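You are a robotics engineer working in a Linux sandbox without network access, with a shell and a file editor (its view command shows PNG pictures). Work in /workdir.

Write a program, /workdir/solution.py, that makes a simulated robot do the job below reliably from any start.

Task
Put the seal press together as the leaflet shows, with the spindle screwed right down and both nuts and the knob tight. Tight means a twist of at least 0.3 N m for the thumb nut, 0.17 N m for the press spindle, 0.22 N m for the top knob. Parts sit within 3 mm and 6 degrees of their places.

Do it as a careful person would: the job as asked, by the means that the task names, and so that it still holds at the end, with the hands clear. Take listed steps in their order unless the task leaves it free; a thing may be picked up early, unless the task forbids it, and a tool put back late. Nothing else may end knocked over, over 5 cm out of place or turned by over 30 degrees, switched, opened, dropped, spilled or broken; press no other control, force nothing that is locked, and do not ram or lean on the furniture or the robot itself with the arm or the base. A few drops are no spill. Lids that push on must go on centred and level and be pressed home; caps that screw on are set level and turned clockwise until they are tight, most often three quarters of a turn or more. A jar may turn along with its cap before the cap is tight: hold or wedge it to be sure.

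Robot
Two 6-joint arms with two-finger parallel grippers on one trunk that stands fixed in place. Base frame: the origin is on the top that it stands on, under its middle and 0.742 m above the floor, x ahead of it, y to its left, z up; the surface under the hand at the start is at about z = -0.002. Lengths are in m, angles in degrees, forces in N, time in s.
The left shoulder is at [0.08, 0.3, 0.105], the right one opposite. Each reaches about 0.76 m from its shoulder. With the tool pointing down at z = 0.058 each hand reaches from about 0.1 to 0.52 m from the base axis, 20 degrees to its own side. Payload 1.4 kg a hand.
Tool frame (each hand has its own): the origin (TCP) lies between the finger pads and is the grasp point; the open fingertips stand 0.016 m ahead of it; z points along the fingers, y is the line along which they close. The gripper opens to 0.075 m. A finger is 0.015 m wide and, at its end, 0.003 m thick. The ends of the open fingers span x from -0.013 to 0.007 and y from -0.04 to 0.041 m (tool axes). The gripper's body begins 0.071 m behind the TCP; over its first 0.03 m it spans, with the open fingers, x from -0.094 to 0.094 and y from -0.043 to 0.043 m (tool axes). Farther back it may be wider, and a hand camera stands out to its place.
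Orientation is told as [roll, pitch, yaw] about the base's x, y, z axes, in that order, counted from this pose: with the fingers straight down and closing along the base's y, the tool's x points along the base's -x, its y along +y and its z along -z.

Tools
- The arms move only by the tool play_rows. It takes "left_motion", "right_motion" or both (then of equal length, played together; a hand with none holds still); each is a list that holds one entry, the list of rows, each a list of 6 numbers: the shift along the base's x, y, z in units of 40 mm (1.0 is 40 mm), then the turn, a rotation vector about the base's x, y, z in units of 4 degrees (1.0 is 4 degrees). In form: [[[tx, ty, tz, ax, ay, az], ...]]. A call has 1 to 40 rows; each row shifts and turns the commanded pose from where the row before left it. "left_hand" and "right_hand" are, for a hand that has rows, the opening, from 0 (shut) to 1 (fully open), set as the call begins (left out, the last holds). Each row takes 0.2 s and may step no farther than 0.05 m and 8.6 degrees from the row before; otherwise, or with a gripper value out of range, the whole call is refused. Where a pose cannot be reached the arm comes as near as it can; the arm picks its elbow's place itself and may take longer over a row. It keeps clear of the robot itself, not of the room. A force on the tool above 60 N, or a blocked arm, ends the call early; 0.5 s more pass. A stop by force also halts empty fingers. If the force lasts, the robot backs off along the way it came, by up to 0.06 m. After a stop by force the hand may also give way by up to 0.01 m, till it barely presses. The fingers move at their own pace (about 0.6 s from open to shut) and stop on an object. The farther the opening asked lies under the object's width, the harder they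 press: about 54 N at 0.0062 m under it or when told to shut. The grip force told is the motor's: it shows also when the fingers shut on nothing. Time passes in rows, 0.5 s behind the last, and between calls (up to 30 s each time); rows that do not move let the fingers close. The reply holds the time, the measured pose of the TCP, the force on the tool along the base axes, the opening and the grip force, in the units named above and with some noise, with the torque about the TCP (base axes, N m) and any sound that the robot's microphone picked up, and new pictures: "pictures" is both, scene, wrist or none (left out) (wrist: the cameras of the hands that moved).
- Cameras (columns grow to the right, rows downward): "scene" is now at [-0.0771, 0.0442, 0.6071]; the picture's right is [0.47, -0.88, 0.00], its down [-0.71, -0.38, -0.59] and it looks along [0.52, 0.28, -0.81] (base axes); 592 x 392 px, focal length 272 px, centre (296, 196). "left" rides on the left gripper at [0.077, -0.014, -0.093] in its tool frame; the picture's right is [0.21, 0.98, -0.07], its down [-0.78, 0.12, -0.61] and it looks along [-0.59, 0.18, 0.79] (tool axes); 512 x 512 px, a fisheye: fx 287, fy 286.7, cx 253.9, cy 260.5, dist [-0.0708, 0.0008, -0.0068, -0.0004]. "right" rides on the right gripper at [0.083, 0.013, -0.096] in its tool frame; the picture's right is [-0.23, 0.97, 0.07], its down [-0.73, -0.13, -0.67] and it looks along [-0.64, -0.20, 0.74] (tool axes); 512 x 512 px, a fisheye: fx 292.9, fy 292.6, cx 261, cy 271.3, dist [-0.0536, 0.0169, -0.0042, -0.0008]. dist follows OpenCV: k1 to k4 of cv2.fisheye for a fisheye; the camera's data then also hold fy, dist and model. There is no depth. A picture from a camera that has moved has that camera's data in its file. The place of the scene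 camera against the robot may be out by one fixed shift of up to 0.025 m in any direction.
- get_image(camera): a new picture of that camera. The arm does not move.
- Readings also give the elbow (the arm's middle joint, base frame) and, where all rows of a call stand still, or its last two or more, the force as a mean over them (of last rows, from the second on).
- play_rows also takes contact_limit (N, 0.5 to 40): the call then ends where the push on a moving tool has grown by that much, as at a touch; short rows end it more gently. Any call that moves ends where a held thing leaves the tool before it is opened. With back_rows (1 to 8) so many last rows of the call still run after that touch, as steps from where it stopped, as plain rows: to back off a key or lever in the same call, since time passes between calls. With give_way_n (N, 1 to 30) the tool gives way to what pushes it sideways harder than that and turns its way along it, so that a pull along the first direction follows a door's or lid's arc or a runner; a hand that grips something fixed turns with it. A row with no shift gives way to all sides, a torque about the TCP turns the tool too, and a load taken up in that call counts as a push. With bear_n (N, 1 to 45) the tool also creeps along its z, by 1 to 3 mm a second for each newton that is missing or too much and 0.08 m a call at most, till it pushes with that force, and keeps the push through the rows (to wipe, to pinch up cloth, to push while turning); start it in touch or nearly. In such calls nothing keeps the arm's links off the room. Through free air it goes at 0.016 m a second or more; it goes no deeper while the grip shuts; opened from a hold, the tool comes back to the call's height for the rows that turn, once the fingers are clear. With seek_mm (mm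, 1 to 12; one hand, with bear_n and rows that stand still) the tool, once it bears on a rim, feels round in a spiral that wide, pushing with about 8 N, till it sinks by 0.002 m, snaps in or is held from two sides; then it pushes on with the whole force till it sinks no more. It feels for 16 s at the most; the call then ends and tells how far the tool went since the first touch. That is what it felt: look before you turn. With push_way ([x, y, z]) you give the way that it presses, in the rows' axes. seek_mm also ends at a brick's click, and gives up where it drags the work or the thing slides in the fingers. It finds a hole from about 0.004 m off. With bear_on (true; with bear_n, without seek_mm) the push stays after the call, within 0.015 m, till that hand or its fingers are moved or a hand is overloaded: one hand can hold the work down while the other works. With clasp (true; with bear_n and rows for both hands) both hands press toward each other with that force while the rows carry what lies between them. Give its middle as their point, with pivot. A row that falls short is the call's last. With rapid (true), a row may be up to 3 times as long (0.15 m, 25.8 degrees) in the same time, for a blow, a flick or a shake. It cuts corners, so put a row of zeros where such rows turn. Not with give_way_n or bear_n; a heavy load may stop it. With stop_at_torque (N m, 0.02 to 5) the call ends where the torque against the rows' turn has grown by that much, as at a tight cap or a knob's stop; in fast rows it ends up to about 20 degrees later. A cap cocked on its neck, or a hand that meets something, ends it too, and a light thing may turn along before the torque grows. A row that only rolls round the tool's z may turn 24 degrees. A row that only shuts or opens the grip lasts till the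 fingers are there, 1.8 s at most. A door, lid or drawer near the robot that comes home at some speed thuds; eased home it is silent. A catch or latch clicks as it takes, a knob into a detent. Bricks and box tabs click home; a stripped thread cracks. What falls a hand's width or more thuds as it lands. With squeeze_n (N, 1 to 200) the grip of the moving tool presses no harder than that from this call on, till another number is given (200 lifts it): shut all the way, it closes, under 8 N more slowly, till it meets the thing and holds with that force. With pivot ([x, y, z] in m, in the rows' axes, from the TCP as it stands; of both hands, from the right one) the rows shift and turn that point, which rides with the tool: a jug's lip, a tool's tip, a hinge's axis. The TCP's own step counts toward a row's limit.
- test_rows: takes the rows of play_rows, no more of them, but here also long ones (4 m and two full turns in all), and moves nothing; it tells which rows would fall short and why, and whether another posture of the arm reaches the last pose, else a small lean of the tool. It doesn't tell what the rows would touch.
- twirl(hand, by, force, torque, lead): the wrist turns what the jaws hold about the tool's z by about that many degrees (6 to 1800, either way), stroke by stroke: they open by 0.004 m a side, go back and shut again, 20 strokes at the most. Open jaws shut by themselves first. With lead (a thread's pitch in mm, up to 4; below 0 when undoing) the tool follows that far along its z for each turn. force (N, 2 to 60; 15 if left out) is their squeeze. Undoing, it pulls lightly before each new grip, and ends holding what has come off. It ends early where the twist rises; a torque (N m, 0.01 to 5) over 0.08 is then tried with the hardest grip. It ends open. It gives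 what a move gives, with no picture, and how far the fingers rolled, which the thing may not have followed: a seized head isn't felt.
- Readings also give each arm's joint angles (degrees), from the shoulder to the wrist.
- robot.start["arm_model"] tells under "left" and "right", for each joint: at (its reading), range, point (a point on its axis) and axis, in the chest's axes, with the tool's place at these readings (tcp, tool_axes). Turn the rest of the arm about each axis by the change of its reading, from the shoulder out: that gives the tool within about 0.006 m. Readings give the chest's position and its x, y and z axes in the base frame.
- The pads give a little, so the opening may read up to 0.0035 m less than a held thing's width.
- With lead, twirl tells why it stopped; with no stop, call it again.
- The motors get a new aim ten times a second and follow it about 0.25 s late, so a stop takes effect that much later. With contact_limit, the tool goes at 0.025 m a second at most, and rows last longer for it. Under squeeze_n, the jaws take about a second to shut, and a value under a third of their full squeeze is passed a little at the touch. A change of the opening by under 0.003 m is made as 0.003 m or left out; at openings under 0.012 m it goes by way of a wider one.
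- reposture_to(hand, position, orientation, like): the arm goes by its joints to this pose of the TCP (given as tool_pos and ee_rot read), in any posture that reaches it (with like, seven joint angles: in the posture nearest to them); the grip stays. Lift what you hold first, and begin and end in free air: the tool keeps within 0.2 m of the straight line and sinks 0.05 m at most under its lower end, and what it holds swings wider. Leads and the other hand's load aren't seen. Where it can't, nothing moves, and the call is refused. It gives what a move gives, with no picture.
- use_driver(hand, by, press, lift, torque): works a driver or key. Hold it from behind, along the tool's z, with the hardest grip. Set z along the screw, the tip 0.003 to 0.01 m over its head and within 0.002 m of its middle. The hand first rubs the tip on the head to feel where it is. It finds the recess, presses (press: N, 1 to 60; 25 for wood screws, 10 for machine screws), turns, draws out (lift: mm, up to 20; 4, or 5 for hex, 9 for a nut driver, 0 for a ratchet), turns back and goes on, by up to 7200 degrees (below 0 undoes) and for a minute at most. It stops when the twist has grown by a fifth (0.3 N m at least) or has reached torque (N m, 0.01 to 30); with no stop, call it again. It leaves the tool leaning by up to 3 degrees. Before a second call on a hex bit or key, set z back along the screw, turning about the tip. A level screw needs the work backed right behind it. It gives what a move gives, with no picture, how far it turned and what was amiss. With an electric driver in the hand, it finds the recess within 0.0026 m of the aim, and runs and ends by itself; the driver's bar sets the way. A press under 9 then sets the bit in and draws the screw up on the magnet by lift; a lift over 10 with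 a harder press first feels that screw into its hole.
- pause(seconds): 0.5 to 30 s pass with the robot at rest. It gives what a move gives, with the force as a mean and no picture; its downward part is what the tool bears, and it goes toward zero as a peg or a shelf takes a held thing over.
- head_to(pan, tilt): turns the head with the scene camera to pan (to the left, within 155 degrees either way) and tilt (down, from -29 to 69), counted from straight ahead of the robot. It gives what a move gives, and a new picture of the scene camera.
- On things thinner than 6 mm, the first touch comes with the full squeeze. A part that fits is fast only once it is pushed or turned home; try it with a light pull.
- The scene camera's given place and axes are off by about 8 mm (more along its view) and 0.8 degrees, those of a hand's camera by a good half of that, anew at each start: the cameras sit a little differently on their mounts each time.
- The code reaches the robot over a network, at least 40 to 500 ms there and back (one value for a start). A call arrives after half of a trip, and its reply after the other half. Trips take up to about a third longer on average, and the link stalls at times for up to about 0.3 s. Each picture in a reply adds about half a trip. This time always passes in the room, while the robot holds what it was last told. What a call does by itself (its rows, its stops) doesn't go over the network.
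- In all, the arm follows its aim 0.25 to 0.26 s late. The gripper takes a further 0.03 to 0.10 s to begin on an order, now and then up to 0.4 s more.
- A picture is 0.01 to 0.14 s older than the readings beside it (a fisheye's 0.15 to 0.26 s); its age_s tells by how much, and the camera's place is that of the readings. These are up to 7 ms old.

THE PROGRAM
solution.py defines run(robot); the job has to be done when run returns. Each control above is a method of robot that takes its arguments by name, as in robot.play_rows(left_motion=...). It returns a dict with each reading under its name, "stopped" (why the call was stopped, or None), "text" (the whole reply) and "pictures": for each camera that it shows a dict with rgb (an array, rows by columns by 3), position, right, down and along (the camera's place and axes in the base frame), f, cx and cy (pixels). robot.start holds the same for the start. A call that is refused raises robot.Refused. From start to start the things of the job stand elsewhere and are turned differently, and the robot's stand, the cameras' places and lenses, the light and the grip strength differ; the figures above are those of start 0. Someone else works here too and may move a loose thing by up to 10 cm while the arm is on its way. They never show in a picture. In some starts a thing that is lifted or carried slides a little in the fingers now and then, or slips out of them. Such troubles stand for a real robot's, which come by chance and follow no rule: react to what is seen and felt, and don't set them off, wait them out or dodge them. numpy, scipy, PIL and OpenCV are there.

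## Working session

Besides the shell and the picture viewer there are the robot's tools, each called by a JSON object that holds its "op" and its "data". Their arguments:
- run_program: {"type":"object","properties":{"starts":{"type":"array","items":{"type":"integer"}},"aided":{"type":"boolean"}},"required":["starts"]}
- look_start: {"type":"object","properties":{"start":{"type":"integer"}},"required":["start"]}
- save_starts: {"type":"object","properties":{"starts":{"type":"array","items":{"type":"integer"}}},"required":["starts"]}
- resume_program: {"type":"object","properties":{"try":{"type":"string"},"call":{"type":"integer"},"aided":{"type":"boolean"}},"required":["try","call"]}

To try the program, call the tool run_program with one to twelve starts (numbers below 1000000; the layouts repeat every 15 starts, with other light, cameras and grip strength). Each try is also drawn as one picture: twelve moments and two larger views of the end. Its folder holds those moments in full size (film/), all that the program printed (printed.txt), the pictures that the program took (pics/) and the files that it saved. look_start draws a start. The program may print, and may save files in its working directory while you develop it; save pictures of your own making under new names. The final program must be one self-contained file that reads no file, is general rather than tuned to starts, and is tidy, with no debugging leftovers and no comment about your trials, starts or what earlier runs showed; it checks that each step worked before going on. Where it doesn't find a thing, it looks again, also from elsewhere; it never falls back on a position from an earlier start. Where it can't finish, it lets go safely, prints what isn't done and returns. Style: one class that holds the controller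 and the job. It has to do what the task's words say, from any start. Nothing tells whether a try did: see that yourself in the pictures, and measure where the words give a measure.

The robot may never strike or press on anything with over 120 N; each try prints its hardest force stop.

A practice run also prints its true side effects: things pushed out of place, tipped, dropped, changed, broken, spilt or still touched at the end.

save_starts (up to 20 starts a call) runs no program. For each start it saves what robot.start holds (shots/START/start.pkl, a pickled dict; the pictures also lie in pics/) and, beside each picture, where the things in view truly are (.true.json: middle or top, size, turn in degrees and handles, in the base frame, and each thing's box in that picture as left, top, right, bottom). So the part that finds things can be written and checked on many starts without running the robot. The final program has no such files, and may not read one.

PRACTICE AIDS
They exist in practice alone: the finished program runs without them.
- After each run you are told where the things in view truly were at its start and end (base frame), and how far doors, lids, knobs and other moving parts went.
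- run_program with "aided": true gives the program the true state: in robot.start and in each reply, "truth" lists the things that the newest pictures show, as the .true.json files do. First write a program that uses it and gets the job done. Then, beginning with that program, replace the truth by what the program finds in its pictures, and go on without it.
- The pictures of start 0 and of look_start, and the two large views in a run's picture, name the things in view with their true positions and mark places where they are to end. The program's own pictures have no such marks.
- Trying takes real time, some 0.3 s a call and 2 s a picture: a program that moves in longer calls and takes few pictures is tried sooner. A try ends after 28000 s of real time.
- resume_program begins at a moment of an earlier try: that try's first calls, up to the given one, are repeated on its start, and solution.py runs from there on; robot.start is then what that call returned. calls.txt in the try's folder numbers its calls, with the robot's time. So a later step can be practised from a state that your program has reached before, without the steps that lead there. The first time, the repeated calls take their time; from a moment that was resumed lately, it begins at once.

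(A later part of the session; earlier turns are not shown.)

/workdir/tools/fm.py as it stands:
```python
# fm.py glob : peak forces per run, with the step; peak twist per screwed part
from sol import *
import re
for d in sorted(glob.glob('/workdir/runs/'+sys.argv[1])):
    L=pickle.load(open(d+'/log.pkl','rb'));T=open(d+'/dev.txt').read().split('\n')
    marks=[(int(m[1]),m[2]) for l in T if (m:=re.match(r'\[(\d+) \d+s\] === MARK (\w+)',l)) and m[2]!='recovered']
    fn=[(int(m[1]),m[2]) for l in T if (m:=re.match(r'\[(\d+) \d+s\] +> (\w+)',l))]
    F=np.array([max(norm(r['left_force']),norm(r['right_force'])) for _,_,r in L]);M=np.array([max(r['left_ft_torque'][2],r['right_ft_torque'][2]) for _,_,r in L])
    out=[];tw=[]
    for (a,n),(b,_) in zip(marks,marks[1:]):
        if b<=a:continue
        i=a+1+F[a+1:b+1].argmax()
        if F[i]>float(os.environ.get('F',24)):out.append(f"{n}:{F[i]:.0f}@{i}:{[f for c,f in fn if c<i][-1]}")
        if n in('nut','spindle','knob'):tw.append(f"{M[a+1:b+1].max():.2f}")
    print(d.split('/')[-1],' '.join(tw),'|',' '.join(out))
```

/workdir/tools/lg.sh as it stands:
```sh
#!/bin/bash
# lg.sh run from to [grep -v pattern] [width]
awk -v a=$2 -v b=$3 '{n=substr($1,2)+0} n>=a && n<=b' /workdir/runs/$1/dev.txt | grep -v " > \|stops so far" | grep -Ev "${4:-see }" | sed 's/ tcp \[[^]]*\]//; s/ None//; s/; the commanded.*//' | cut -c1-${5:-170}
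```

{"op": "run_program", "data": {"starts": [89,90,91,92,93,95,96,97,98,99,100,101], "aided": true}}

```text
start 89: the program ran to its end; ended at 1461 s after 927 calls; force stops 0; side effects: none; picture: runs/042_start89/film.png
truly, at the start (base frame, m): counter die middle [0.171, 0.14, 0.003], turned -99.0 degrees; spring sleeve middle [0.386, -0.004, 0.011], turned 90.0 degrees; spring sleeve middle [0.069, -0.088, 0.011], turned -91.0 degrees; die plate middle [0.555, 0.245, 0.011], turned -116.0 degrees; press bridge middle [0.404, 0.475, 0.005], turned 44.0 degrees; fly arm middle [0.221, -0.136, 0.007], turned -145.0 degrees; thumb nut middle [0.475, 0.094, 0.002], turned -92.0 degrees; thumb nut middle [0.07, 0.127, 0.002], turned -120.0 degrees; press spindle middle [0.283, 0.035, 0.01], turned -58.0 degrees; top knob middle [0.412, 0.295, 0.008], turned -52.0 degrees; leaflet middle [0.543, -0.081, 0.134], turned -139.0 degrees; spindle block middle [0.185, 0.001, 0.011], turned -92.0 degrees
truly, at the end (base frame, m): counter die middle [0.311, 0.151, 0.019], turned -57.0 degrees; spring sleeve middle [0.265, 0.111, 0.033], turned 83.0 degrees; die plate middle [0.311, 0.152, 0.053], turned 41.0 degrees; press bridge middle [0.311, 0.151, 0.089], turned 41.0 degrees; fly arm middle [0.311, 0.151, 0.134], turned -52.0 degrees; thumb nut middle [0.264, 0.111, 0.104], turned 78.0 degrees; thumb nut middle [0.358, 0.193, 0.104], turned 127.0 degrees; press spindle middle [0.311, 0.151, 0.105], turned -140.0 degrees; top knob middle [0.311, 0.151, 0.145], turned 133.0 degrees; spindle block middle [0.185, 0.001, 0.011], turned -92.0 degrees
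Trouble: the fingers met something at the sleeve.
Trouble: the sleeve is not in the fingers.
Trouble: the fingers met something at the nut.
The seal press is put together.

start 90: the program ran to its end; ended at 1606 s after 902 calls; force stops 0; side effects: none; picture: runs/042_start90/film.png
truly, at the start (base frame, m): counter die middle [0.233, 0.085, 0.006], turned -48.0 degrees; spring sleeve middle [0.654, 0.193, 0.014], turned -17.0 degrees; spring sleeve middle [0.098, -0.004, 0.014], turned 104.0 degrees; die plate middle [0.244, 0.224, 0.014], turned 58.0 degrees; press bridge middle [0.612, 0.515, 0.008], turned 173.0 degrees; fly arm middle [0.314, -0.038, 0.01], turned -122.0 degrees; thumb nut middle [0.473, 0.364, 0.005], turned 141.0 degrees; thumb nut middle [0.06, 0.137, 0.005], turned 29.0 degrees; press spindle middle [0.186, 0.02, 0.034], turned -139.0 degrees; top knob middle [0.415, 0.289, 0.011], turned 62.0 degrees; spindle block middle [0.186, 0.02, 0.014], turned -150.0 degrees; leaflet middle [0.685, 0.015, 0.139], turned -132.0 degrees
truly, at the end (base frame, m): counter die middle [0.371, 0.166, 0.021], turned -50.0 degrees; spring sleeve middle [0.33, 0.125, 0.034], turned 3.0 degrees; spring sleeve middle [0.412, 0.206, 0.034], turned -177.0 degrees; die plate middle [0.371, 0.165, 0.052], turned 44.0 degrees; press bridge middle [0.371, 0.166, 0.086], turned -136.0 degrees; fly arm middle [0.371, 0.167, 0.128], turned -16.0 degrees; thumb nut middle [0.33, 0.126, 0.1], turned 169.0 degrees; thumb nut middle [0.412, 0.206, 0.1], turned 157.0 degrees; press spindle middle [0.371, 0.166, 0.1], turned -106.0 degrees; top knob middle [0.371, 0.166, 0.138], turned -63.0 degrees; spindle block middle [0.189, 0.019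, 0.014], turned -151.0 degrees
Trouble: the left arm stopped in row 6 (left hand): the held thing left the tool; the commanded pose is now the measured one.
Trouble: the plate sits badly in the fingers.
The seal press is put together.

start 91: the program ran to its end; ended at 1511 s after 974 calls; force stops 0; side effects: none; picture: runs/042_start91/film.png
truly, at the start (base frame, m): counter die middle [0.079, 0.157, 0.009], turned 40.0 degrees; spring sleeve middle [0.565, -0.179, 0.017], turned 21.0 degrees; spring sleeve middle [0.189, -0.006, 0.017], turned 43.0 degrees; die plate middle [0.686, -0.294, 0.017], turned 41.0 degrees; press bridge middle [0.246, 0.065, 0.011], turned -41.0 degrees; fly arm middle [0.318, -0.29, 0.013], turned -78.0 degrees; thumb nut middle [0.469, -0.275, 0.008], turned -36.0 degrees; thumb nut middle [0.516, -0.345, 0.008], turned -39.0 degrees; press spindle middle [0.519, -0.103, 0.016], turned -153.0 degrees; top knob middle [0.198, -0.162, 0.014], turned -78.0 degrees; spindle block middle [0.556, -0.268, 0.018], turned -26.0 degrees; leaflet middle [0.59, 0.079, 0.141], turned -45.0 degrees
truly, at the end (base frame, m): counter die middle [0.387, -0.165, 0.026], turned -34.0 degrees; spring sleeve middle [0.434, -0.21, 0.041], turned 8.0 degrees; spring sleeve middle [0.337, -0.12, 0.041], turned 120.0 degrees; die plate middle [0.386, -0.164, 0.062], turned -43.0 degrees; press bridge middle [0.385, -0.164, 0.1], turned 137.0 degrees; fly arm middle [0.384, -0.164, 0.149], turned -5.0 degrees; thumb nut middle [0.434, -0.209, 0.116], turned -78.0 degrees; thumb nut middle [0.338, -0.119, 0.116], turned -31.0 degrees; press spindle middle [0.385, -0.164, 0.117], turned 84.0 degrees; top knob middle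 [0.385, -0.164, 0.16], turned 166.0 degrees; spindle block middle [0.556, -0.268, 0.018], turned -26.0 degrees
Trouble: the fingers met something at the spindle.
The seal press is put together.

start 92: the program ran to its end; ended at 1528 s after 732 calls; force stops 0; side effects: none; picture: runs/042_start92/film.png
truly, at the start (base frame, m): counter die middle [0.285, -0.45, 0.0], turned -60.0 degrees; spring sleeve middle [0.129, 0.124, 0.008], turned 12.0 degrees; spring sleeve middle [0.202, -0.15, 0.008], turned 24.0 degrees; die plate middle [0.205, 0.199, 0.008], turned -66.0 degrees; press bridge middle [0.407, 0.152, 0.002], turned 68.0 degrees; fly arm middle [0.435, -0.304, 0.004], turned -74.0 degrees; thumb nut middle [0.182, -0.206, -0.001], turned -84.0 degrees; thumb nut middle [0.217, -0.393, -0.001], turned -99.0 degrees; press spindle middle [0.275, -0.291, 0.006], turned 162.0 degrees; top knob middle [0.329, -0.026, 0.005], turned 150.0 degrees; spindle block middle [0.322, -0.36, 0.008], turned -39.0 degrees; leaflet middle [0.59, -0.272, 0.126], turned -86.0 degrees
truly, at the end (base frame, m): counter die middle [0.28, -0.163, 0.016], turned -10.0 degrees; spring sleeve middle [0.281, -0.103, 0.029], turned -13.0 degrees; spring sleeve middle [0.281, -0.224, 0.029], turned -61.0 degrees; die plate middle [0.281, -0.163, 0.049], turned -89.0 degrees; press bridge middle [0.281, -0.163, 0.084], turned 90.0 degrees; fly arm middle [0.281, -0.163, 0.128], turned 21.0 degrees; thumb nut middle [0.281, -0.223, 0.098], turned 52.0 degrees; thumb nut middle [0.281, -0.102, 0.098], turned 176.0 degrees; press spindle middle [0.281, -0.163, 0.099], turned -67.0 degrees; top knob middle [0.281, -0.163, 0.138], turned 165.0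 degrees; spindle block middle [0.322, -0.36, 0.008], turned -39.0 degrees; leaflet middle [0.59, -0.272, 0.126], turned -86.0 degrees
The seal press is put together.

start 93: the program ran to its end; ended at 1345 s after 813 calls; force stops 0; side effects: none; picture: runs/042_start93/film.png
truly, at the start (base frame, m): counter die middle [0.211, -0.237, 0.007], turned -135.0 degrees; spring sleeve middle [0.346, -0.497, 0.015], turned 87.0 degrees; spring sleeve middle [0.163, 0.009, 0.015], turned -61.0 degrees; die plate middle [0.43, -0.106, 0.015], turned -154.0 degrees; press bridge middle [0.222, 0.254, 0.009], turned -57.0 degrees; fly arm middle [0.49, -0.261, 0.011], turned -96.0 degrees; thumb nut middle [0.314, 0.162, 0.006], turned -79.0 degrees; thumb nut middle [0.191, -0.397, 0.006], turned -86.0 degrees; press spindle middle [0.327, -0.386, 0.013], turned 143.0 degrees; top knob middle [0.086, 0.015, 0.012], turned 138.0 degrees; spindle block middle [0.37, -0.282, 0.015], turned -81.0 degrees; leaflet middle [0.622, -0.007, 0.122], turned -84.0 degrees
truly, at the end (base frame, m): counter die middle [0.31, -0.097, 0.023], turned -114.0 degrees; spring sleeve middle [0.303, -0.034, 0.038], turned 163.0 degrees; spring sleeve middle [0.316, -0.161, 0.038], turned 156.0 degrees; die plate middle [0.31, -0.098, 0.058], turned -84.0 degrees; press bridge middle [0.311, -0.096, 0.096], turned -85.0 degrees; fly arm middle [0.31, -0.096, 0.143], turned -108.0 degrees; thumb nut middle [0.316, -0.161, 0.111], turned 81.0 degrees; thumb nut middle [0.304, -0.033, 0.111], turned 169.0 degrees; press spindle middle [0.311, -0.096, 0.112], turned 162.0 degrees; top knob middle [0.311, -0.096, 0.153], turned -63.0 degrees; spindle block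 middle [0.37, -0.282, 0.015], turned -81.0 degrees
The seal press is put together.

start 95: the program ran to its end; ended at 1854 s after 1072 calls; force stops 0; side effects: none; picture: runs/042_start95/film.png
truly, at the start (base frame, m): counter die middle [0.387, -0.062, 0.003], turned 96.0 degrees; spring sleeve middle [0.611, -0.351, 0.011], turned 87.0 degrees; spring sleeve middle [0.348, 0.103, 0.011], turned 4.0 degrees; die plate middle [0.212, -0.172, 0.011], turned -55.0 degrees; press bridge middle [0.235, 0.207, 0.005], turned 44.0 degrees; fly arm middle [0.516, -0.134, 0.008], turned -43.0 degrees; thumb nut middle [0.408, -0.155, 0.002], turned -49.0 degrees; thumb nut middle [0.353, -0.292, 0.002], turned -6.0 degrees; press spindle middle [0.446, -0.263, 0.033], turned 62.0 degrees; top knob middle [0.239, 0.016, 0.008], turned 142.0 degrees; spindle block middle [0.446, -0.263, 0.012], turned -39.0 degrees; leaflet middle [0.54, 0.13, 0.121], turned -52.0 degrees
truly, at the end (base frame, m): counter die middle [0.311, -0.131, 0.019], turned 98.0 degrees; spring sleeve middle [0.272, -0.083, 0.033], turned 139.0 degrees; spring sleeve middle [0.349, -0.179, 0.033], turned -149.0 degrees; die plate middle [0.311, -0.131, 0.053], turned 128.0 degrees; press bridge middle [0.311, -0.131, 0.088], turned -52.0 degrees; fly arm middle [0.311, -0.131, 0.133], turned 44.0 degrees; thumb nut middle [0.272, -0.083, 0.103], turned -109.0 degrees; thumb nut middle [0.349, -0.178, 0.103], turned 31.0 degrees; press spindle middle [0.311, -0.131, 0.104], turned -48.0 degrees; top knob middle [0.311, -0.131, 0.144], turned 106.0 degrees; spindle block middle [0.448, -0.263, 0.012], turned -39.0 degrees
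The seal press is put together.

start 96: the program ran to its end; ended at 1437 s after 768 calls; force stops 0; side effects: none; picture: runs/042_start96/film.png
truly, at the start (base frame, m): counter die middle [0.391, 0.502, 0.002], turned -108.0 degrees; spring sleeve middle [0.128, 0.117, 0.009], turned 46.0 degrees; spring sleeve middle [0.246, -0.142, 0.009], turned 171.0 degrees; die plate middle [0.119, 0.528, 0.009], turned 140.0 degrees; press bridge middle [0.198, 0.405, 0.004], turned 167.0 degrees; fly arm middle [0.37, 0.152, 0.006], turned 125.0 degrees; thumb nut middle [0.132, -0.017, 0.001], turned -54.0 degrees; thumb nut middle [0.246, 0.011, 0.001], turned 98.0 degrees; press spindle middle [0.325, -0.035, 0.03], turned -30.0 degrees; top knob middle [0.396, 0.306, 0.006], turned 93.0 degrees; leaflet middle [0.599, 0.12, 0.135], turned -88.0 degrees; spindle block middle [0.325, -0.035, 0.01], turned -55.0 degrees
truly, at the end (base frame, m): counter die middle [0.263, 0.192, 0.017], turned -121.0 degrees; spring sleeve middle [0.263, 0.251, 0.03], turned -25.0 degrees; die plate middle [0.262, 0.192, 0.049], turned -91.0 degrees; press bridge middle [0.262, 0.191, 0.084], turned 89.0 degrees; fly arm middle [0.262, 0.191, 0.127], turned 117.0 degrees; thumb nut middle [0.263, 0.251, 0.098], turned 98.0 degrees; thumb nut middle [0.262, 0.133, 0.098], turned -76.0 degrees; press spindle middle [0.262, 0.191, 0.099], turned -61.0 degrees; top knob middle [0.262, 0.191, 0.137], turned -173.0 degrees; spindle block middle [0.328, -0.038, 0.01], turned -55.0 degrees
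Trouble: the die is not where it was.
The seal press is put together.

start 97: the program ran to its end; ended at 1726 s after 979 calls; force stops 0; side effects: none; picture: runs/042_start97/film.png
truly, at the start (base frame, m): counter die middle [0.469, -0.339, 0.007], turned -168.0 degrees; spring sleeve middle [0.114, -0.125, 0.015], turned 160.0 degrees; spring sleeve middle [0.714, -0.287, 0.015], turned -159.0 degrees; die plate middle [0.148, 0.004, 0.015], turned -56.0 degrees; press bridge middle [0.224, 0.128, 0.009], turned -61.0 degrees; fly arm middle [0.27, -0.292, 0.011], turned -52.0 degrees; thumb nut middle [0.295, -0.194, 0.006], turned -138.0 degrees; thumb nut middle [0.449, -0.117, 0.006], turned 138.0 degrees; press spindle middle [0.537, -0.175, 0.014], turned -16.0 degrees; top knob middle [0.324, -0.031, 0.012], turned 123.0 degrees; spindle block middle [0.505, -0.255, 0.016], turned -47.0 degrees; leaflet middle [0.62, 0.058, 0.126], turned -46.0 degrees
truly, at the end (base frame, m): counter die middle [0.338, -0.141, 0.023], turned -98.0 degrees; spring sleeve middle [0.386, -0.183, 0.038], turned 121.0 degrees; spring sleeve middle [0.292, -0.097, 0.038], turned -86.0 degrees; die plate middle [0.338, -0.14, 0.058], turned 137.0 degrees; press bridge middle [0.338, -0.14, 0.095], turned 137.0 degrees; fly arm middle [0.339, -0.14, 0.141], turned 24.0 degrees; thumb nut middle [0.385, -0.183, 0.11], turned -132.0 degrees; thumb nut middle [0.292, -0.098, 0.11], turned -117.0 degrees; press spindle middle [0.338, -0.14, 0.111], turned -66.0 degrees; top knob middle [0.338, -0.14, 0.152], turned 94.0 degrees; spindle block middle [0.505, -0.255, 0.016], turned -47.0 degrees
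Trouble: the right arm stopped in row 17 (right hand): the held thing left the tool; the commanded pose is now the measured one.
Trouble: the nut sits badly in the fingers.
The seal press is put together.

start 98: the program ran to its end; ended at 1445 s after 885 calls; force stops 0; side effects: none; picture: runs/042_start98/film.png
truly, at the start (base frame, m): counter die middle [0.62, -0.306, -0.001], turned 92.0 degrees; spring sleeve middle [0.172, -0.124, 0.007], turned -172.0 degrees; spring sleeve middle [0.237, 0.183, 0.007], turned -78.0 degrees; die plate middle [0.255, 0.071, 0.007], turned 94.0 degrees; press bridge middle [0.412, -0.039, 0.001], turned 21.0 degrees; fly arm middle [0.64, -0.176, 0.003], turned 127.0 degrees; thumb nut middle [0.36, -0.267, -0.002], turned 170.0 degrees; thumb nut middle [0.333, -0.333, -0.002], turned 118.0 degrees; press spindle middle [0.487, -0.093, 0.027], turned 66.0 degrees; top knob middle [0.252, -0.24, 0.004], turned 144.0 degrees; spindle block middle [0.487, -0.093, 0.007], turned -25.0 degrees; leaflet middle [0.581, 0.097, 0.123], turned -42.0 degrees
truly, at the end (base frame, m): counter die middle [0.315, -0.12, 0.014], turned 150.0 degrees; spring sleeve middle [0.356, -0.161, 0.027], turned 125.0 degrees; spring sleeve middle [0.274, -0.081, 0.027], turned -100.0 degrees; die plate middle [0.315, -0.121, 0.045], turned -45.0 degrees; press bridge middle [0.314, -0.12, 0.079], turned -45.0 degrees; fly arm middle [0.314, -0.121, 0.121], turned 153.0 degrees; thumb nut middle [0.356, -0.161, 0.093], turned 133.0 degrees; thumb nut middle [0.274, -0.08, 0.093], turned 114.0 degrees; press spindle middle [0.314, -0.12, 0.093], turned 152.0 degrees; top knob middle [0.314, -0.12, 0.131],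 turned 94.0 degrees
The seal press is put together.

start 99: the program ran to its end; ended at 1553 s after 842 calls; force stops 0; side effects: none; picture: runs/042_start99/film.png
truly, at the start (base frame, m): counter die middle [0.137, 0.217, 0.001], turned -115.0 degrees; spring sleeve middle [0.322, 0.116, 0.009], turned -2.0 degrees; spring sleeve middle [0.178, -0.019, 0.009], turned 123.0 degrees; die plate middle [0.363, 0.521, 0.009], turned -5.0 degrees; press bridge middle [0.672, 0.302, 0.003], turned 101.0 degrees; fly arm middle [0.181, 0.356, 0.006], turned -49.0 degrees; thumb nut middle [0.297, 0.418, 0.0], turned 141.0 degrees; thumb nut middle [0.128, 0.07, 0.0], turned -145.0 degrees; press spindle middle [0.395, 0.113, 0.008], turned 157.0 degrees; top knob middle [0.439, 0.325, 0.006], turned 68.0 degrees; leaflet middle [0.537, 0.022, 0.115], turned -137.0 degrees; spindle block middle [0.209, 0.074, 0.01], turned -145.0 degrees
truly, at the end (base frame, m): counter die middle [0.333, 0.231, 0.017], turned -145.0 degrees; spring sleeve middle [0.287, 0.188, 0.032], turned 10.0 degrees; die plate middle [0.331, 0.231, 0.052], turned 44.0 degrees; press bridge middle [0.333, 0.232, 0.088], turned -137.0 degrees; fly arm middle [0.333, 0.231, 0.135], turned -33.0 degrees; thumb nut middle [0.286, 0.188, 0.104], turned 14.0 degrees; thumb nut middle [0.378, 0.274, 0.104], turned -111.0 degrees; press spindle middle [0.333, 0.232, 0.105], turned 59.0 degrees; top knob middle [0.333, 0.232, 0.145], turned 153.0 degrees; spindle block middle [0.209, 0.074, 0.01], turned -145.0 degrees
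The seal press is put together.

start 100: the program ran to its end; ended at 1310 s after 715 calls; force stops 0; side effects: none; picture: runs/042_start100/film.png
truly, at the start (base frame, m): counter die middle [0.096, 0.003, 0.005], turned -123.0 degrees; spring sleeve middle [0.167, 0.353, 0.013], turned -7.0 degrees; spring sleeve middle [0.654, 0.269, 0.013], turned 40.0 degrees; die plate middle [0.517, 0.397, 0.013], turned 158.0 degrees; press bridge middle [0.4, 0.494, 0.007], turned -173.0 degrees; fly arm middle [0.205, -0.097, 0.009], turned 61.0 degrees; thumb nut middle [0.17, 0.127, 0.004], turned 145.0 degrees; thumb nut middle [0.091, 0.115, 0.004], turned -99.0 degrees; press spindle middle [0.316, 0.027, 0.034], turned -170.0 degrees; top knob middle [0.255, 0.252, 0.01], turned 85.0 degrees; spindle block middle [0.316, 0.027, 0.013], turned -156.0 degrees; leaflet middle [0.596, 0.014, 0.139], turned -135.0 degrees
truly, at the end (base frame, m): counter die middle [0.317, 0.211, 0.021], turned -102.0 degrees; spring sleeve middle [0.273, 0.167, 0.035], turned -126.0 degrees; die plate middle [0.316, 0.211, 0.055], turned -135.0 degrees; press bridge middle [0.316, 0.21, 0.091], turned -135.0 degrees; fly arm middle [0.317, 0.21, 0.136], turned 150.0 degrees; thumb nut middle [0.273, 0.167, 0.106], turned -104.0 degrees; thumb nut middle [0.361, 0.254, 0.106], turned 62.0 degrees; press spindle middle [0.316, 0.21, 0.106], turned 61.0 degrees; top knob middle [0.316, 0.21, 0.147], turned -62.0 degrees; spindle block middle [0.318, 0.025, 0.013], turned -156.0 degrees
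The seal press is put together.

start 101: the program ran to its end; ended at 2009 s after 1064 calls; force stops 0; side effects: none; picture: runs/042_start101/film.png
truly, at the start (base frame, m): counter die middle [0.524, -0.326, 0.009], turned 15.0 degrees; spring sleeve middle [0.133, -0.016, 0.017], turned 29.0 degrees; spring sleeve middle [0.669, -0.254, 0.017], turned 30.0 degrees; die plate middle [0.308, 0.097, 0.017], turned 152.0 degrees; press bridge middle [0.115, -0.135, 0.011], turned 148.0 degrees; fly arm middle [0.468, -0.057, 0.014], turned 168.0 degrees; thumb nut middle [0.192, 0.053, 0.008], turned 45.0 degrees; thumb nut middle [0.571, -0.267, 0.008], turned -21.0 degrees; press spindle middle [0.596, -0.141, 0.016], turned 15.0 degrees; top knob middle [0.246, 0.244, 0.014], turned -96.0 degrees; spindle block middle [0.494, -0.224, 0.018], turned -17.0 degrees; leaflet middle [0.553, 0.114, 0.134], turned -42.0 degrees
truly, at the end (base frame, m): counter die middle [0.338, -0.133, 0.026], turned 109.0 degrees; spring sleeve middle [0.387, -0.175, 0.04], turned -13.0 degrees; spring sleeve middle [0.289, -0.091, 0.04], turned 82.0 degrees; die plate middle [0.338, -0.133, 0.061], turned -41.0 degrees; press bridge middle [0.339, -0.133, 0.099], turned -41.0 degrees; fly arm middle [0.339, -0.133, 0.146], turned 176.0 degrees; thumb nut middle [0.387, -0.175, 0.114], turned 6.0 degrees; thumb nut middle [0.289, -0.091, 0.114], turned -89.0 degrees; press spindle middle [0.339, -0.133, 0.115], turned 86.0 degrees; top knob middle [0.339, -0.133, 0.157], turned -36.0 degrees; spindle block middle [0.494, -0.224, 0.018], turned -17.0 degrees
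Trouble: the right arm stopped in row 1 (right hand): the held thing left the tool; the commanded pose is now the measured one.
Trouble: the nut is not where it was.
The seal press is put together.
```

```bash
cd /workdir/tools && python3 fm.py '042_*' 2>&1 | cut -c1-220; grep -h "TROUBLE" ../runs/042_start*/dev.txt | cut -c1-200
```

```text
042_start100 0.85 0.81 0.69 0.76 | 
042_start101 0.94 0.77 0.87 0.79 | 
042_start89 0.80 0.59 0.81 0.73 | sleeve:29@195:push_home
042_start90 0.82 0.70 0.64 0.63 | 
042_start91 0.79 0.88 1.25 0.69 | 
042_start92 0.57 0.66 0.75 0.68 | 
042_start93 0.60 0.66 0.79 0.59 | 
042_start95 0.79 0.88 0.70 0.70 | 
042_start96 0.64 0.87 0.67 0.70 | 
042_start97 0.86 0.81 0.80 0.67 | 
042_start98 0.84 0.73 0.96 0.65 | 
042_start99 0.61 0.71 0.72 0.76 | 
[41 88s] !!! TROUBLE the right arm stopped in row 1 (right hand): the held thing left the tool; the commanded pose is now the measured one @ fit>bring>travel>glide
[411 682s] !!! TROUBLE the nut is not where it was @ fit>take>seize>reach_for
[157 213s] !!! TROUBLE the fingers met something at the sleeve @ fit>take>seize>reach_for
[194 265s] !!! TROUBLE the sleeve is not in the fingers @ fit>set_on>push_home>sink><genexpr>>lower>check_grip
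[506 714s] !!! TROUBLE the fingers met something at the nut @ fit>take>seize>reach_for
[251 357s] !!! TROUBLE the left arm stopped in row 6 (left hand): the held thing left the tool; the commanded pose is now the measured one @ fit>bring>travel>glide
[289 492s] !!! TROUBLE the plate sits badly in the fingers @ fit>take>sight_load
[624 915s] !!! TROUBLE the fingers met something at the spindle @ fit>prepare>make_ready>take>seize>reach_for
[20 53s] !!! TROUBLE the die is not where it was @ fit>take>seize>reach_for
[269 389s] !!! TROUBLE the right arm stopped in row 17 (right hand): the held thing left the tool; the commanded pose is now the measured one @ fit>bring>travel>glide
[455 698s] !!! TROUBLE the nut sits badly in the fingers @ fit>set_on>start_thread>hover>inspect>sight_load
```

```bash
cd /workdir/tools && cat sl.sh; ./sl.sh 042_start89 140 200 "see (cand|base|die|plate|bridge|nut|knob|fly|spindle|block)" 210 | head -70
```

```text
#!/bin/bash
# short log: sl.sh run from to [extra exclude] [width]
./lg.sh $1 $2 $3 "see |fingers|hover|gate|off \[|table \[|< locate|seize|let_go|< make_ready${4:+|$4}" 260 | sed 's/ w [0-9.]* F \[[^]]*\] M \[[^]]*\]//; s/ chi [0-9]*//; s/ col [0-9.]* len [0-9]*//; s/ cpu .*//' | tr -s ' ' | cut -c1-${5:-135}
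[141 199s] TEXT ['left hand out of reach approached as far as the arm can: row 2 (row 2: the arm would meet the other arm; short by 0.005 m and 0.0 degrees)']
[142 200s] TEXT ['left hand out of reach approached as far as the arm can: row 1 (row 1: the arm would meet the other arm; short by 0.006 m and 1.0 degrees)']
[143 201s] TEXT ['left hand out of reach approached as far as the arm can: row 1 (row 1: the arm would meet the other arm; short by 0.006 m and 1.0 degrees)']
[144 202s] TEXT ['left hand out of reach approached as far as the arm can: row 1 (row 1: the arm would meet the other arm; short by 0.006 m and 1.0 degrees)']
[145 203s] TEXT ['left hand out of reach approached as far as the arm can: row 1 (row 1: the arm would meet the other arm; short by 0.006 m and 1.0 degrees)']
[146 204s] TEXT ['left hand out of reach approached as far as the arm can: row 1 (row 1: the arm would meet the other arm; short by 0.006 m and 1.0 degrees)']
[147 204s] TEXT ['left hand out of reach approached as far as the arm can: row 1 (row 1: the arm would meet the other arm; short by 0.006 m and 1.0 degrees)']
[148 205s] TEXT ['left hand out of reach approached as far as the arm can: row 1 (row 1: the arm would meet the other arm; short by 0.006 m and 1.0 degrees)']
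[149 206s] TEXT ['left hand out of reach approached as far as the arm can: row 1 (row 1: the arm would meet the other arm; short by 0.006 m and 1.0 degrees)']
[150 207s] TEXT ['left hand out of reach approached as far as the arm can: row 1 (row 1: the arm would meet the other arm; short by 0.006 m and 1.0 degrees)']
[151 208s] TEXT ['left hand out of reach approached as far as the arm can: row 1 (row 1: the arm would meet the other arm; short by 0.005 m and 1.0 degrees)']
[152 209s] TEXT ['left hand out of reach approached as far as the arm can: row 1 (row 1: the arm would meet the other arm; short by 0.006 m and 1.0 degrees)']
[153 209s] TEXT ['left hand out of reach approached as far as the arm can: row 1 (row 1: the arm would meet the other arm; short by 0.006 m and 1.0 degrees)']
[154 210s] TEXT ['left hand out of reach approached as far as the arm can: row 1 (row 1: the arm would meet the other arm; short by 0.006 m and 1.0 degrees)']
[155 211s] TEXT ['left hand out of reach approached as far as the arm can: row 1 (row 1: the arm would meet the other arm; short by 0.006 m and 1.0 degrees)']
[156 212s] TEXT ['left hand out of reach approached as far as the arm can: row 1 (row 1: the arm would meet the other arm; short by 0.006 m and 1.0 degrees)']
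[157 213s] === MARK recovered
[157 213s] < height_on_seat [0.069 -0.088 0.011] yaw -91.0 tilt 0
[158 214s] TEXT ['left hand out of reach approached as far as the arm can: row 1 (row 1: the arm would meet the other arm; short by 0.006 m and 4.0 degrees)']
[159 215s] TEXT ['left hand out of reach approached as far as the arm can: row 2 (row 2: the arm would meet the other arm; short by 0.004 m and 3.0 degrees)']
[160 216s] FOUND sleeve True face 0 sc 0.98 [67. -88. 21.] err [-1.8 -0.2 2.2] true [0.069 -0.088 0.011] yaw -91.0 tilt 0
[171 237s] < take part [-341.1 -20.8 37.] tilt [0.5 -0.1] yaw -43.4 [0.069 -0.088 0.045] yaw -91.0 tilt 0
[173 242s] < bring [62.2 0. 22.1] part [64.8 -1.4 122.2] tilt [-0.1 0.3] yaw -30.0 [0.361 0.194 0.133] yaw -78.0 tilt 1
[194 265s] STOPPED play_rows stopped in row 2 (left hand): the held thing left the tool
```

```bash
cd /workdir/tools && for f in ../runs/0{27,28,35,36,42}_start*/dev.txt; do n=$(grep -c "would meet" $f); [ $n -gt 0 ] && echo $f $n $(grep "would meet" $f | sed 's/.*would meet \([a-z ]*\).*/\1/' | sort | uniq -c | tr '\n' ' ') $(grep "would meet" $f | head -1 | cut -c1-12); done; grep -E "^\[(13[0-9]|14[01]) " ../runs/042_start89/dev.txt | grep -v "see cand" | cut -c1-220; echo; grep -E "^\[(17[3-9]|18[0-9]|19[0-9]|20[0-9]) " ../runs/042_start89/dev.txt | grep -v "see " | cut -c1-220
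```

```text
../runs/027_start57/dev.txt 3 2 the other arm 1 the robot [1967 3086s]
../runs/027_start60/dev.txt 1 1 the robot [1339 2618s]
../runs/028_start74/dev.txt 2 2 the robot [337 604s]
../runs/036_start84/dev.txt 1 1 the robot [691 1259s]
../runs/042_start89/dev.txt 28 23 the other arm 5 the robot [133 191s]
[130 179s]  see base OK sc 0.91 sh 1.00 len 1483 d 0.21 chi 1 [-0.2 -0. 0.4 -0. -0. 0.1]
[130 179s]  see sleeve OK sc 0.95 sh 1.00 len 208 d 0.18 chi 0 [0.3 0.2 0.6 -0.4 -0.5 1.] err [-0.3 1.8 1.3] true [0.265 0.111 0.033] yaw 83.0 tilt 0
[130 179s] < height_on_seat 0.0003 w 75.0 F [2.8 -2.1 1.0] M [0.0 0.04 -0.05] tcp [264. 112.9 93.] [0.265 0.111 0.033] yaw 83.0 tilt 0
[130 179s] === MARK sleeve cpu 28 wall 235
[130 179s] k 1.0037 table [-4.44] base [311.24 153.62 -5.14] 41.22
[130 179s] left off [-0.59 -0.23 -0.27 5.03 1.38 -1.42] shift [20.39 3.19 -2.95] give [0.05 0.08 0.39 1.65] play [-0.07 0.03 -0.03 -0.02 0.02 0.02] mount [3.72 1.34 0.47 -0.25 -0.04 -0.26]
[130 179s] > height_on_seat sleeve 62
[130 179s] < height_on_seat None w 75.0 F [2.8 -2.1 1.0] M [0.0 0.04 -0.05] tcp [264. 112.9 93.] [0.069 -0.088 0.011] yaw -91.0 tilt 0
[130 179s] > make_ready sleeve 62
[130 179s]  > locate sleeve
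[132 185s]   see fly arm OK sc 0.97 sh 0.95 len 410 d 0.29 chi 2 [0.2 -0.3 2.2 0.2 0.1 0.3] err [-0.7 0.7 4.2] true [0.221 -0.136 0.007] yaw -145.0 tilt 0
[132 185s]   see block OK sc 0.98 sh 1.00 len 333 d 0.23 chi 2 [0.5 -0.2 1. -0.7 -0.3 0.] err [-0.8 1.2 2.1] true [0.185 0.001 0.011] yaw -92.0 tilt 0
[132 185s]   see spindle no sc 0.90 sh 0.09 len 17 d 0.31 chi -1 [-0.9 -0.4 0.3 0.4 -0.4 0.] err [1.5 0.2 1.6] true [0.283 0.035 0.01] yaw -58.0 tilt 77
[132 185s]   FOUND sleeve True face 0 sc 0.99 col 0.69 len 228 chi 3 [68. -88. 22.] err [-1.4 0.3 3.1] true [0.069 -0.088 0.011] yaw -91.0 tilt 0
[132 185s]  < locate None w 75.0 F [0.4 3.2 -0.6] M [0.06 0.04 -0.01] tcp [69. -88.4 110.3] [0.069 -0.088 0.011] yaw -91.0 tilt 0
[132 185s] < make_ready [0. 0. 33.1] w 75.0 F [0.4 3.2 -0.6] M [0.06 0.04 -0.01] tcp [69. -88.4 110.3] [0.069 -0.088 0.011] yaw -91.0 tilt 0
[132 185s] > take left sleeve [0. 0. 33.1]
[132 185s]  > seize left sleeve [0. 0. 33.1]
[133 191s]   TEXT ['left hand out of reach approached as far as the arm can: row 11 (row 11: the arm would meet the other arm; short by 0.026 m and 3.0 degrees)']
[134 193s]   TEXT ['left hand out of reach approached as far as the arm can: row 5 (row 5: the arm would meet the other arm; short by 0.011 m and 1.0 degrees)']
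[135 194s]   TEXT ['left hand out of reach approached as far as the arm can: row 1 (row 1: the arm would meet the other arm; short by 0.003 m and 1.0 degrees)']
[136 195s]   see sleeve OK sc 0.98 sh 1.00 len 148 d 0.29 chi 0 [0. 0.1 2.7 -0.2 -0. 0.] err [-1.7 0.1 3.3] true [0.069 -0.088 0.011] yaw -91.0 tilt 0
[137 196s]   TEXT ['left hand out of reach approached as far as the arm can: row 1 (row 1: the arm would meet the other arm; short by 0.004 m and 1.0 degrees)']
[138 196s]   see sleeve OK sc 0.98 sh 1.00 len 148 d 0.29 chi 0 [0.6 0.6 2.4 -0.1 0. -0.] err [-1.7 0.1 3.4] true [0.069 -0.088 0.011] yaw -91.0 tilt 0
[139 198s]   TEXT ['left hand out of reach approached as far as the arm can: row 1 (row 1: the arm would meet the other arm; short by 0.004 m and 1.0 degrees)']
[140 198s]   see sleeve OK sc 0.98 sh 1.00 len 148 d 0.29 chi 0 [0.7 0.6 2.6 -0.2 0. 0.] err [-1.7 0.1 3.5] true [0.069 -0.088 0.011] yaw -91.0 tilt 0
[141 199s]   TEXT ['left hand out of reach approached as far as the arm can: row 2 (row 2: the arm would meet the other arm; short by 0.005 m and 0.0 degrees)']

[173 242s] < bring [62.2 0. 22.1] w 22.8 F [0.4 -0.3 1.0] M [-0.03 0.03 0.07] tcp [361.6 195. 151.3] part [64.8 -1.4 122.2] tilt [-0.1 0.3] yaw -30.0 [0.361 0.194 0.133] yaw -78.0 tilt 1
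[173 242s] > set_on sleeve [62.2 0. 22.1]
[173 242s]  > pass_gate left [62.2 0. 22.1] 0.1093
[173 242s]   > hover left [62.2 0. 113.3] 0.0007 2
[177 248s]   < hover None w 22.8 F [3.4 -1.2 1.7] M [-0.02 0.04 0.05] tcp [359.2 194.8 142.9] part [62.7 0.3 114.1] tilt [0. -0.1] yaw -30.0 [0.358 0.193 0.124] yaw -78.0 tilt 0
[183 253s]  < pass_gate [62.2 0. 22.1] w 22.8 F [3.2 -1.7 1.1] M [-0.03 0.06 0.03] tcp [358.8 195. 133.2] part [62.5 0.7 104.5] tilt [-0. -0.1] yaw -30.0 [0.359 0.193 0.115] yaw -78.0 tilt 0
[183 253s]  > pass_gate left [62.2 0. 22.1] 0.0843
[183 253s]   > hover left [62.2 0. 88.3] 0.0007 2
[185 256s]   < hover None w 22.8 F [2.7 -0.7 0.6] M [-0.04 0.02 0.03] tcp [358.1 194. 116.3] part [61.6 0.3 87.7] tilt [-0.3 0.1] yaw -30.1 [0.358 0.193 0.097] yaw -78.0 tilt 0
[190 260s]  < pass_gate [62.2 0. 22.1] w 22.8 F [2.7 -2.0 1.2] M [-0.04 0.06 0.06] tcp [358.2 195. 107.9] part [62.3 0.9 79.3] tilt [-0.3 0.2] yaw -30.1 [0.358 0.193 0.09] yaw -78.0 tilt 0
[190 260s]  > push_home left [62.2 0. 22.1]
[194 265s]   STOPPED play_rows stopped in row 2 (left hand): the held thing left the tool; the commanded pose is now the measured one
[194 265s] !!! TROUBLE the sleeve is not in the fingers @ fit>set_on>push_home>sink><genexpr>>lower>check_grip
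[202 272s] === MARK recovered cpu 37 wall 341
[202 272s] > height_on_seat sleeve 62
[204 275s] < height_on_seat -0.0001 w 74.7 F [4.5 -1.1 0.5] M [0.04 0.07 0.04] tcp [360.2 197. 92.2] [0.357 0.192 0.033] yaw -84.0 tilt 0
[204 275s] === MARK plate cpu 39 wall 346
[204 275s] k 1.0028 table [-4.23] base [311.27 153.36 -4.93] 41.26
[204 275s] left off [-0.55 -0.25 -0.44 4.93 1.36 -1.42] shift [20.23 3.01 -2.14] give [0.07 0.13 0.33 1.62] play [-0.07 -0.01 -0.03 -0.02 0.02 0.02] mount [3.68 1.3 0.62 -0.27 -0.02 -0.26]
[204 275s] > height_on_seat plate 0
[204 275s] < height_on_seat None w 74.7 F [4.5 -1.1 0.5] M [0.04 0.07 0.04] tcp [360.2 197. 92.2] [0.555 0.245 0.011] yaw -116.0 tilt 0
[204 275s] > make_ready plate 0
[204 275s]  > locate plate
```

```bash
cd /workdir/tools && r() { awk -v a=$2 -v b=$3 '{n=substr($1,2)+0; if (n>=a && n<=b) print}' ../runs/$1/dev.txt | grep -Ev "$4" | tr -s ' ' | cut -c1-${5:-190}; }; r 042_start89 485 512 "see (cand|base|die|plate|bridge|sleeve|knob|fly|spindle|block)"; echo; r 042_start91 600 640 "see (cand|base|die|plate|bridge|sleeve|knob|fly|nut|block)"; echo; r 042_start97 440 470 "see (cand|base|die|plate|bridge|sleeve|knob|fly|spindle|block)"
```

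```text
[485 686s] > tighten nut [265.5 112.2 116.2] 0.1731 arr(50,) 0.3500
[492 693s] < tighten (0.0873,True) w 39.1 F [-2.1 2.2 -1.6] M [0.01 -0.04 0.07] tcp [265.1 111. 115.1] [0.264 0.111 0.104] yaw 78.0 tilt 0
[493 694s] < screw_down None w 39.1 F [-2.8 2.2 -2.3] M [-0.02 -0.07 0.0] tcp [265.4 111.2 149.6] [0.264 0.111 0.104] yaw 78.0 tilt 0
[493 694s] > height_on_seat nut -62
[495 696s] see nut OK sc 0.94 sh 1.00 len 149 d 0.18 chi 1 [0.5 -1.4 -2.3 -1. -0.1 -0.2] err [1.8 1.2 0.4] true [0.264 0.111 0.104] yaw 78.0 tilt 0
[495 696s] < height_on_seat -0.0008 w 75.0 F [2.5 -1.7 2.2] M [-0.01 0.04 0.02] tcp [264.1 111.6 172.3] [0.264 0.111 0.104] yaw 78.0 tilt 0
[495 696s] === MARK nut cpu 67 wall 909
[495 696s] k 1.0019 table [-4.27] base [312.41 152.92 -4.97] 41.02
[495 696s] left off [-0.79 -0.13 -0.48 4.9 1.37 -1.46] shift [21.94 3.58 -2.34] give [0.04 0.15 0.29 1.56] play [-0.03 -0. -0.03 -0.04 0.01 0.02] mount [3.75 1.41 0.73 -0.23 -0.06 -0.26]
[495 696s] > height_on_seat nut 62
[495 696s] < height_on_seat None w 75.0 F [2.5 -1.7 2.2] M [-0.01 0.04 0.02] tcp [264.1 111.6 172.3] [0.07 0.127 0.002] yaw -120.0 tilt 0
[495 696s] > make_ready nut 62
[495 696s] > locate nut
[497 700s] see nut OK sc 0.90 sh 1.00 len 76 d 0.26 chi 0 [0.3 0. -0.1 -0.5 -0.3 -0.2] err [1.9 1.2 0.3] true [0.264 0.111 0.104] yaw 78.0 tilt 0
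[497 700s] FOUND nut True face 0 sc 0.98 col 0.78 len 130 chi 0 [70. 130. 7.] err [0. 2.7 1.7] true [0.07 0.127 0.002] yaw -120.0 tilt 0
[497 700s] < locate None w 75.0 F [0.1 -3.3 1.6] M [0.04 0.0 -0.03] tcp [70.1 128.4 95.7] [0.07 0.127 0.002] yaw -120.0 tilt 0
[497 700s] < make_ready [-0. 0. 19.] w 75.0 F [0.1 -3.3 1.6] M [0.04 0.0 -0.03] tcp [70.1 128.4 95.7] [0.07 0.127 0.002] yaw -120.0 tilt 0
[497 700s] > take left nut [-0. 0. 19.]
[497 700s] > seize left nut [-0. 0. 19.]
[498 705s] TEXT ["left hand out of reach approached as far as the arm can: row 4 (row 4: the arm would meet the robot's body; short by 0.011 m and 0.0 degrees)"]
[500 708s] see nut OK sc 0.98 sh 1.00 len 165 d 0.17 chi 1 [0.5 -1.6 0.6 -0.1 0.1 -0.1] err [0.6 1.6 1.9] true [0.07 0.127 0.002] yaw -120.0 tilt 0
[501 709s] TEXT ["left hand out of reach approached as far as the arm can: row 2 (row 2: the arm would meet the robot's body; short by 0.006 m and 1.0 degrees)"]
[502 710s] see nut OK sc 0.98 sh 1.00 len 168 d 0.16 chi 0 [-0.6 0. 0.3 -0.1 0.2 -0.2] err [0.1 1.5 2.] true [0.07 0.127 0.002] yaw -120.0 tilt 0
[503 711s] TEXT ["left hand out of reach approached as far as the arm can: row 2 (row 2: the arm would meet the robot's body; short by 0.005 m and 0.0 degrees)"]
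[504 712s] TEXT ["left hand out of reach approached as far as the arm can: row 1 (row 1: the arm would meet the robot's body; short by 0.004 m and 0.0 degrees)"]
[505 713s] TEXT ["left hand out of reach approached as far as the arm can: row 1 (row 1: the arm would meet the robot's body; short by 0.005 m and 0.0 degrees)"]
[506 714s] !!! TROUBLE the fingers met something at the nut @ fit>take>seize>reach_for
[506 714s] === MARK recovered cpu 71 wall 931
[506 714s] > height_on_seat nut 62
[506 714s] < height_on_seat None w 41.0 F [-1.0 1.1 -0.2] M [0.04 -0.03 0.02] tcp [70.4 129.3 43.7] [0.07 0.127 0.002] yaw -120.0 tilt 0
[506 714s] > make_ready nut 62
[506 714s] > locate nut
[508 716s] see nut OK sc 0.90 sh 1.00 len 77 d 0.25 chi 0 [0.4 -0. -0.1 -0.4 -0.3 -0.1] err [2. 1.2 0.3] true [0.264 0.111 0.104] yaw 78.0 tilt 0
[508 716s] FOUND nut True face 0 sc 0.99 col 0.79 len 131 chi 0 [70. 130. 7.] err [-0.1 2.8 1.9] true [0.07 0.127 0.002] yaw -120.0 tilt 0
[508 716s] < locate None w 75.0 F [0.0 1.5 0.1] M [0.03 -0.04 0.04] tcp [71.9 127.4 96.3] [0.07 0.127 0.002] yaw -120.0 tilt 0
[508 716s] < make_ready [-0. 0. 19.] w 75.0 F [0.0 1.5 0.1] M [0.03 -0.04 0.04] tcp [71.9 127.4 96.3] [0.07 0.127 0.002] yaw -120.0 tilt 0
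[508 716s] > take left nut [-0. 0. 19.]
[508 716s] > seize left nut [-0. 0. 19.]
[511 724s] see nut OK sc 0.98 sh 1.00 len 168 d 0.16 chi 1 [0.7 -1.4 0.5 -0.1 0. 0.3] err [0.6 1.8 2.1] true [0.07 0.127 0.002] yaw -120.0 tilt 0

[612 897s] FOUND spindle True face 90 sc 0.64 col 0.41 len 341 chi 4 [511. -103. 16.] err [-0.4 3.7 -0.5] true [0.519 -0.103 0.016] yaw -153.0 tilt 90
[612 897s] < locate None w 75.0 F [-7.2 -2.9 -2.3] M [-0.01 -0.05 -0.03] tcp [512.3 -103.5 104.8] [0.519 -0.103 0.016] yaw -153.0 tilt 90
[612 897s] > staging spindle 0
[612 897s] < staging (right,[-4.8 -0. 44.9],[232.7 -20.8 15.7]) w 75.0 F [-7.2 -2.9 -2.3] M [-0.01 -0.05 -0.03] tcp [512.3 -103.5 104.8] [0.519 -0.103 0.016] yaw -153.0 tilt 90
[614 904s] see spindle OK sc 0.60 sh 1.00 len 337 d 0.20 chi 2 [0. -0.6 0.8 -0.4 -1.5 0.7] err [-0.7 3.7 -0.4] true [0.519 -0.103 0.016] yaw -153.0 tilt 90
[614 904s] > take right spindle [-4.8 -0. 44.9]
[614 904s] > seize right spindle [-4.8 -0. 44.9]
[619 909s] see spindle OK sc 0.67 sh 1.00 len 421 d 0.17 chi 2 [0. -0. 0.8 -0.6 0.8 -0.] err [-1.4 3.2 -0.6] true [0.519 -0.103 0.016] yaw -153.0 tilt 90
[621 912s] see spindle OK sc 0.69 sh 1.00 len 424 d 0.16 chi 4 [-0.8 -0.1 -0.2 -0.1 1.5 -0.1] err [-1.9 3.1 -0.6] true [0.519 -0.103 0.016] yaw -153.0 tilt 90
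[624 915s] !!! TROUBLE the fingers met something at the spindle @ fit>prepare>make_ready>take>seize>reach_for
[629 920s] === MARK recovered cpu 83 wall 1173
[629 920s] > height_on_seat spindle 0
[629 920s] < height_on_seat None w 59.0 F [-7.5 -3.2 -1.2] M [0.07 0.01 -0.03] tcp [511.8 -102.1 61.6] [0.519 -0.103 0.016] yaw -153.0 tilt 90
[629 920s] > make_ready spindle 0
[629 920s] > locate spindle
[631 922s] FOUND spindle True face 90 sc 0.66 col 0.40 len 337 chi 4 [512. -103. 16.] err [-0.2 3.8 -0.5] true [0.519 -0.103 0.016] yaw -153.0 tilt 90
[631 922s] < locate None w 75.0 F [7.5 2.6 2.1] M [0.04 0.0 0.0] tcp [508.9 -102.7 105.1] [0.519 -0.103 0.016] yaw -153.0 tilt 90
[631 922s] > staging spindle 0
[631 922s] < staging (right,[-4.8 0. 44.9],[232.9 -20.7 15.7]) w 75.0 F [7.5 2.6 2.1] M [0.04 0.0 0.0] tcp [508.9 -102.7 105.1] [0.519 -0.103 0.016] yaw -153.0 tilt 90
[633 928s] see spindle OK sc 0.67 sh 1.00 len 337 d 0.20 chi 1 [0.3 0.3 0.8 0.4 -1.5 0.5] err [-0.4 3.6 -0.4] true [0.519 -0.103 0.016] yaw -153.0 tilt 90
[633 928s] > take right spindle [-4.8 0. 44.9]
[633 928s] > seize right spindle [-4.8 0. 44.9]
[638 934s] see spindle OK sc 0.67 sh 1.00 len 412 d 0.17 chi 1 [-0. -1.1 0.3 -0.6 0.7 -0.] err [-1.2 3.9 -0.6] true [0.519 -0.103 0.016] yaw -153.0 tilt 90
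[640 936s] see spindle OK sc 0.69 sh 1.00 len 429 d 0.16 chi 4 [-0.3 0.4 -0.6 0. 1.4 0.] err [-1.4 3.5 -0.8] true [0.519 -0.103 0.016] yaw -153.0 tilt 90

[440 676s] see nut held OK sc 0.75 sh 0.61 len 113 d 0.14 chi 3 [1.3 0.9 -0.6 -0.4 1.4 -0.] err [2.3 -11. 1.6] true [0.387 -0.175 0.12] yaw -107.0 tilt 4
[441 678s] < hover None w 26.4 F [-0.3 0.1 0.8] M [-0.11 0.05 -0.04] tcp [386.6 -184.5 133.] part [-61.2 0.2 113.5] tilt [0. 0.] yaw -105.3 [0.385 -0.175 0.121] yaw -107.0 tilt 3
[445 685s] > is_fast right
[452 692s] < is_fast False w 26.4 F [-4.0 -3.3 -2.8] M [-0.03 -0.06 0.01] tcp [390.1 -184.7 137.6] part [-61.9 -2.6 118.] tilt [1.2 -0.4] yaw 109.5 [0.391 -0.187 0.125] yaw 105.0 tilt 5
[453 695s] > hover right [-63.2 0. 115.1] 0.0007 2
[455 698s] see nut held no sc 0.30 sh 0.64 len 119 d 0.13 chi -1 [-0.3 -0.9 -0.7 0.6 0.4 -0.] err [1.7 -10.3 1.] true [0.381 -0.175 0.12] yaw -108.0 tilt 6
[455 698s] see nut held no sc 0.37 sh 0.62 len 108 d 0.15 chi -1 [9.2 9.3 -3.7 -1.2 0.7 0.] err [1.7 -10.3 1.] true [0.381 -0.175 0.12] yaw -108.0 tilt 6
[455 698s] see nut held no sc 0.30 sh 0.64 len 119 d 0.13 chi -1 [-0.3 -0.9 -0.7 0.6 0.4 -0.] err [1.7 -10.3 1.] true [0.381 -0.175 0.12] yaw -108.0 tilt 6
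[455 698s] !!! TROUBLE the nut sits badly in the fingers @ fit>set_on>start_thread>hover>inspect>sight_load
[458 701s] > put_down right [391.6 -318. -0.3]
[459 707s] > hover right [-156.1 93.5 9.8] 0.0050 0
[460 709s] < hover None w 26.1 F [-1.0 0.7 -0.4] M [0.06 0.06 0.05] tcp [396.2 -319.1 29.4] part [-157. 90.4 11.8] tilt [0.5 0.6] yaw 174.5 [0.401 -0.314 0.017] yaw 169.0 tilt 5
[468 716s] > let_go right False
[470 719s] < let_go None w 38.1 F [0.1 -1.2 -2.6] M [0.01 -0.03 0.04] tcp [401.6 -318.1 59.2]
[470 719s] < put_down None w 38.1 F [0.1 -1.2 -2.6] M [0.01 -0.03 0.04] tcp [401.6 -318.1 59.2]
[470 719s] === MARK recovered cpu 133 wall 1011
[470 719s] > height_on_seat nut -62
[470 719s] < height_on_seat None w 38.1 F [0.1 -1.2 -2.6] M [0.01 -0.03 0.04] tcp [401.6 -318.1 59.2] [0.404 -0.315 0.006] yaw 168.0 tilt 0
[470 719s] > make_ready nut -62
[470 719s] > locate nut
```

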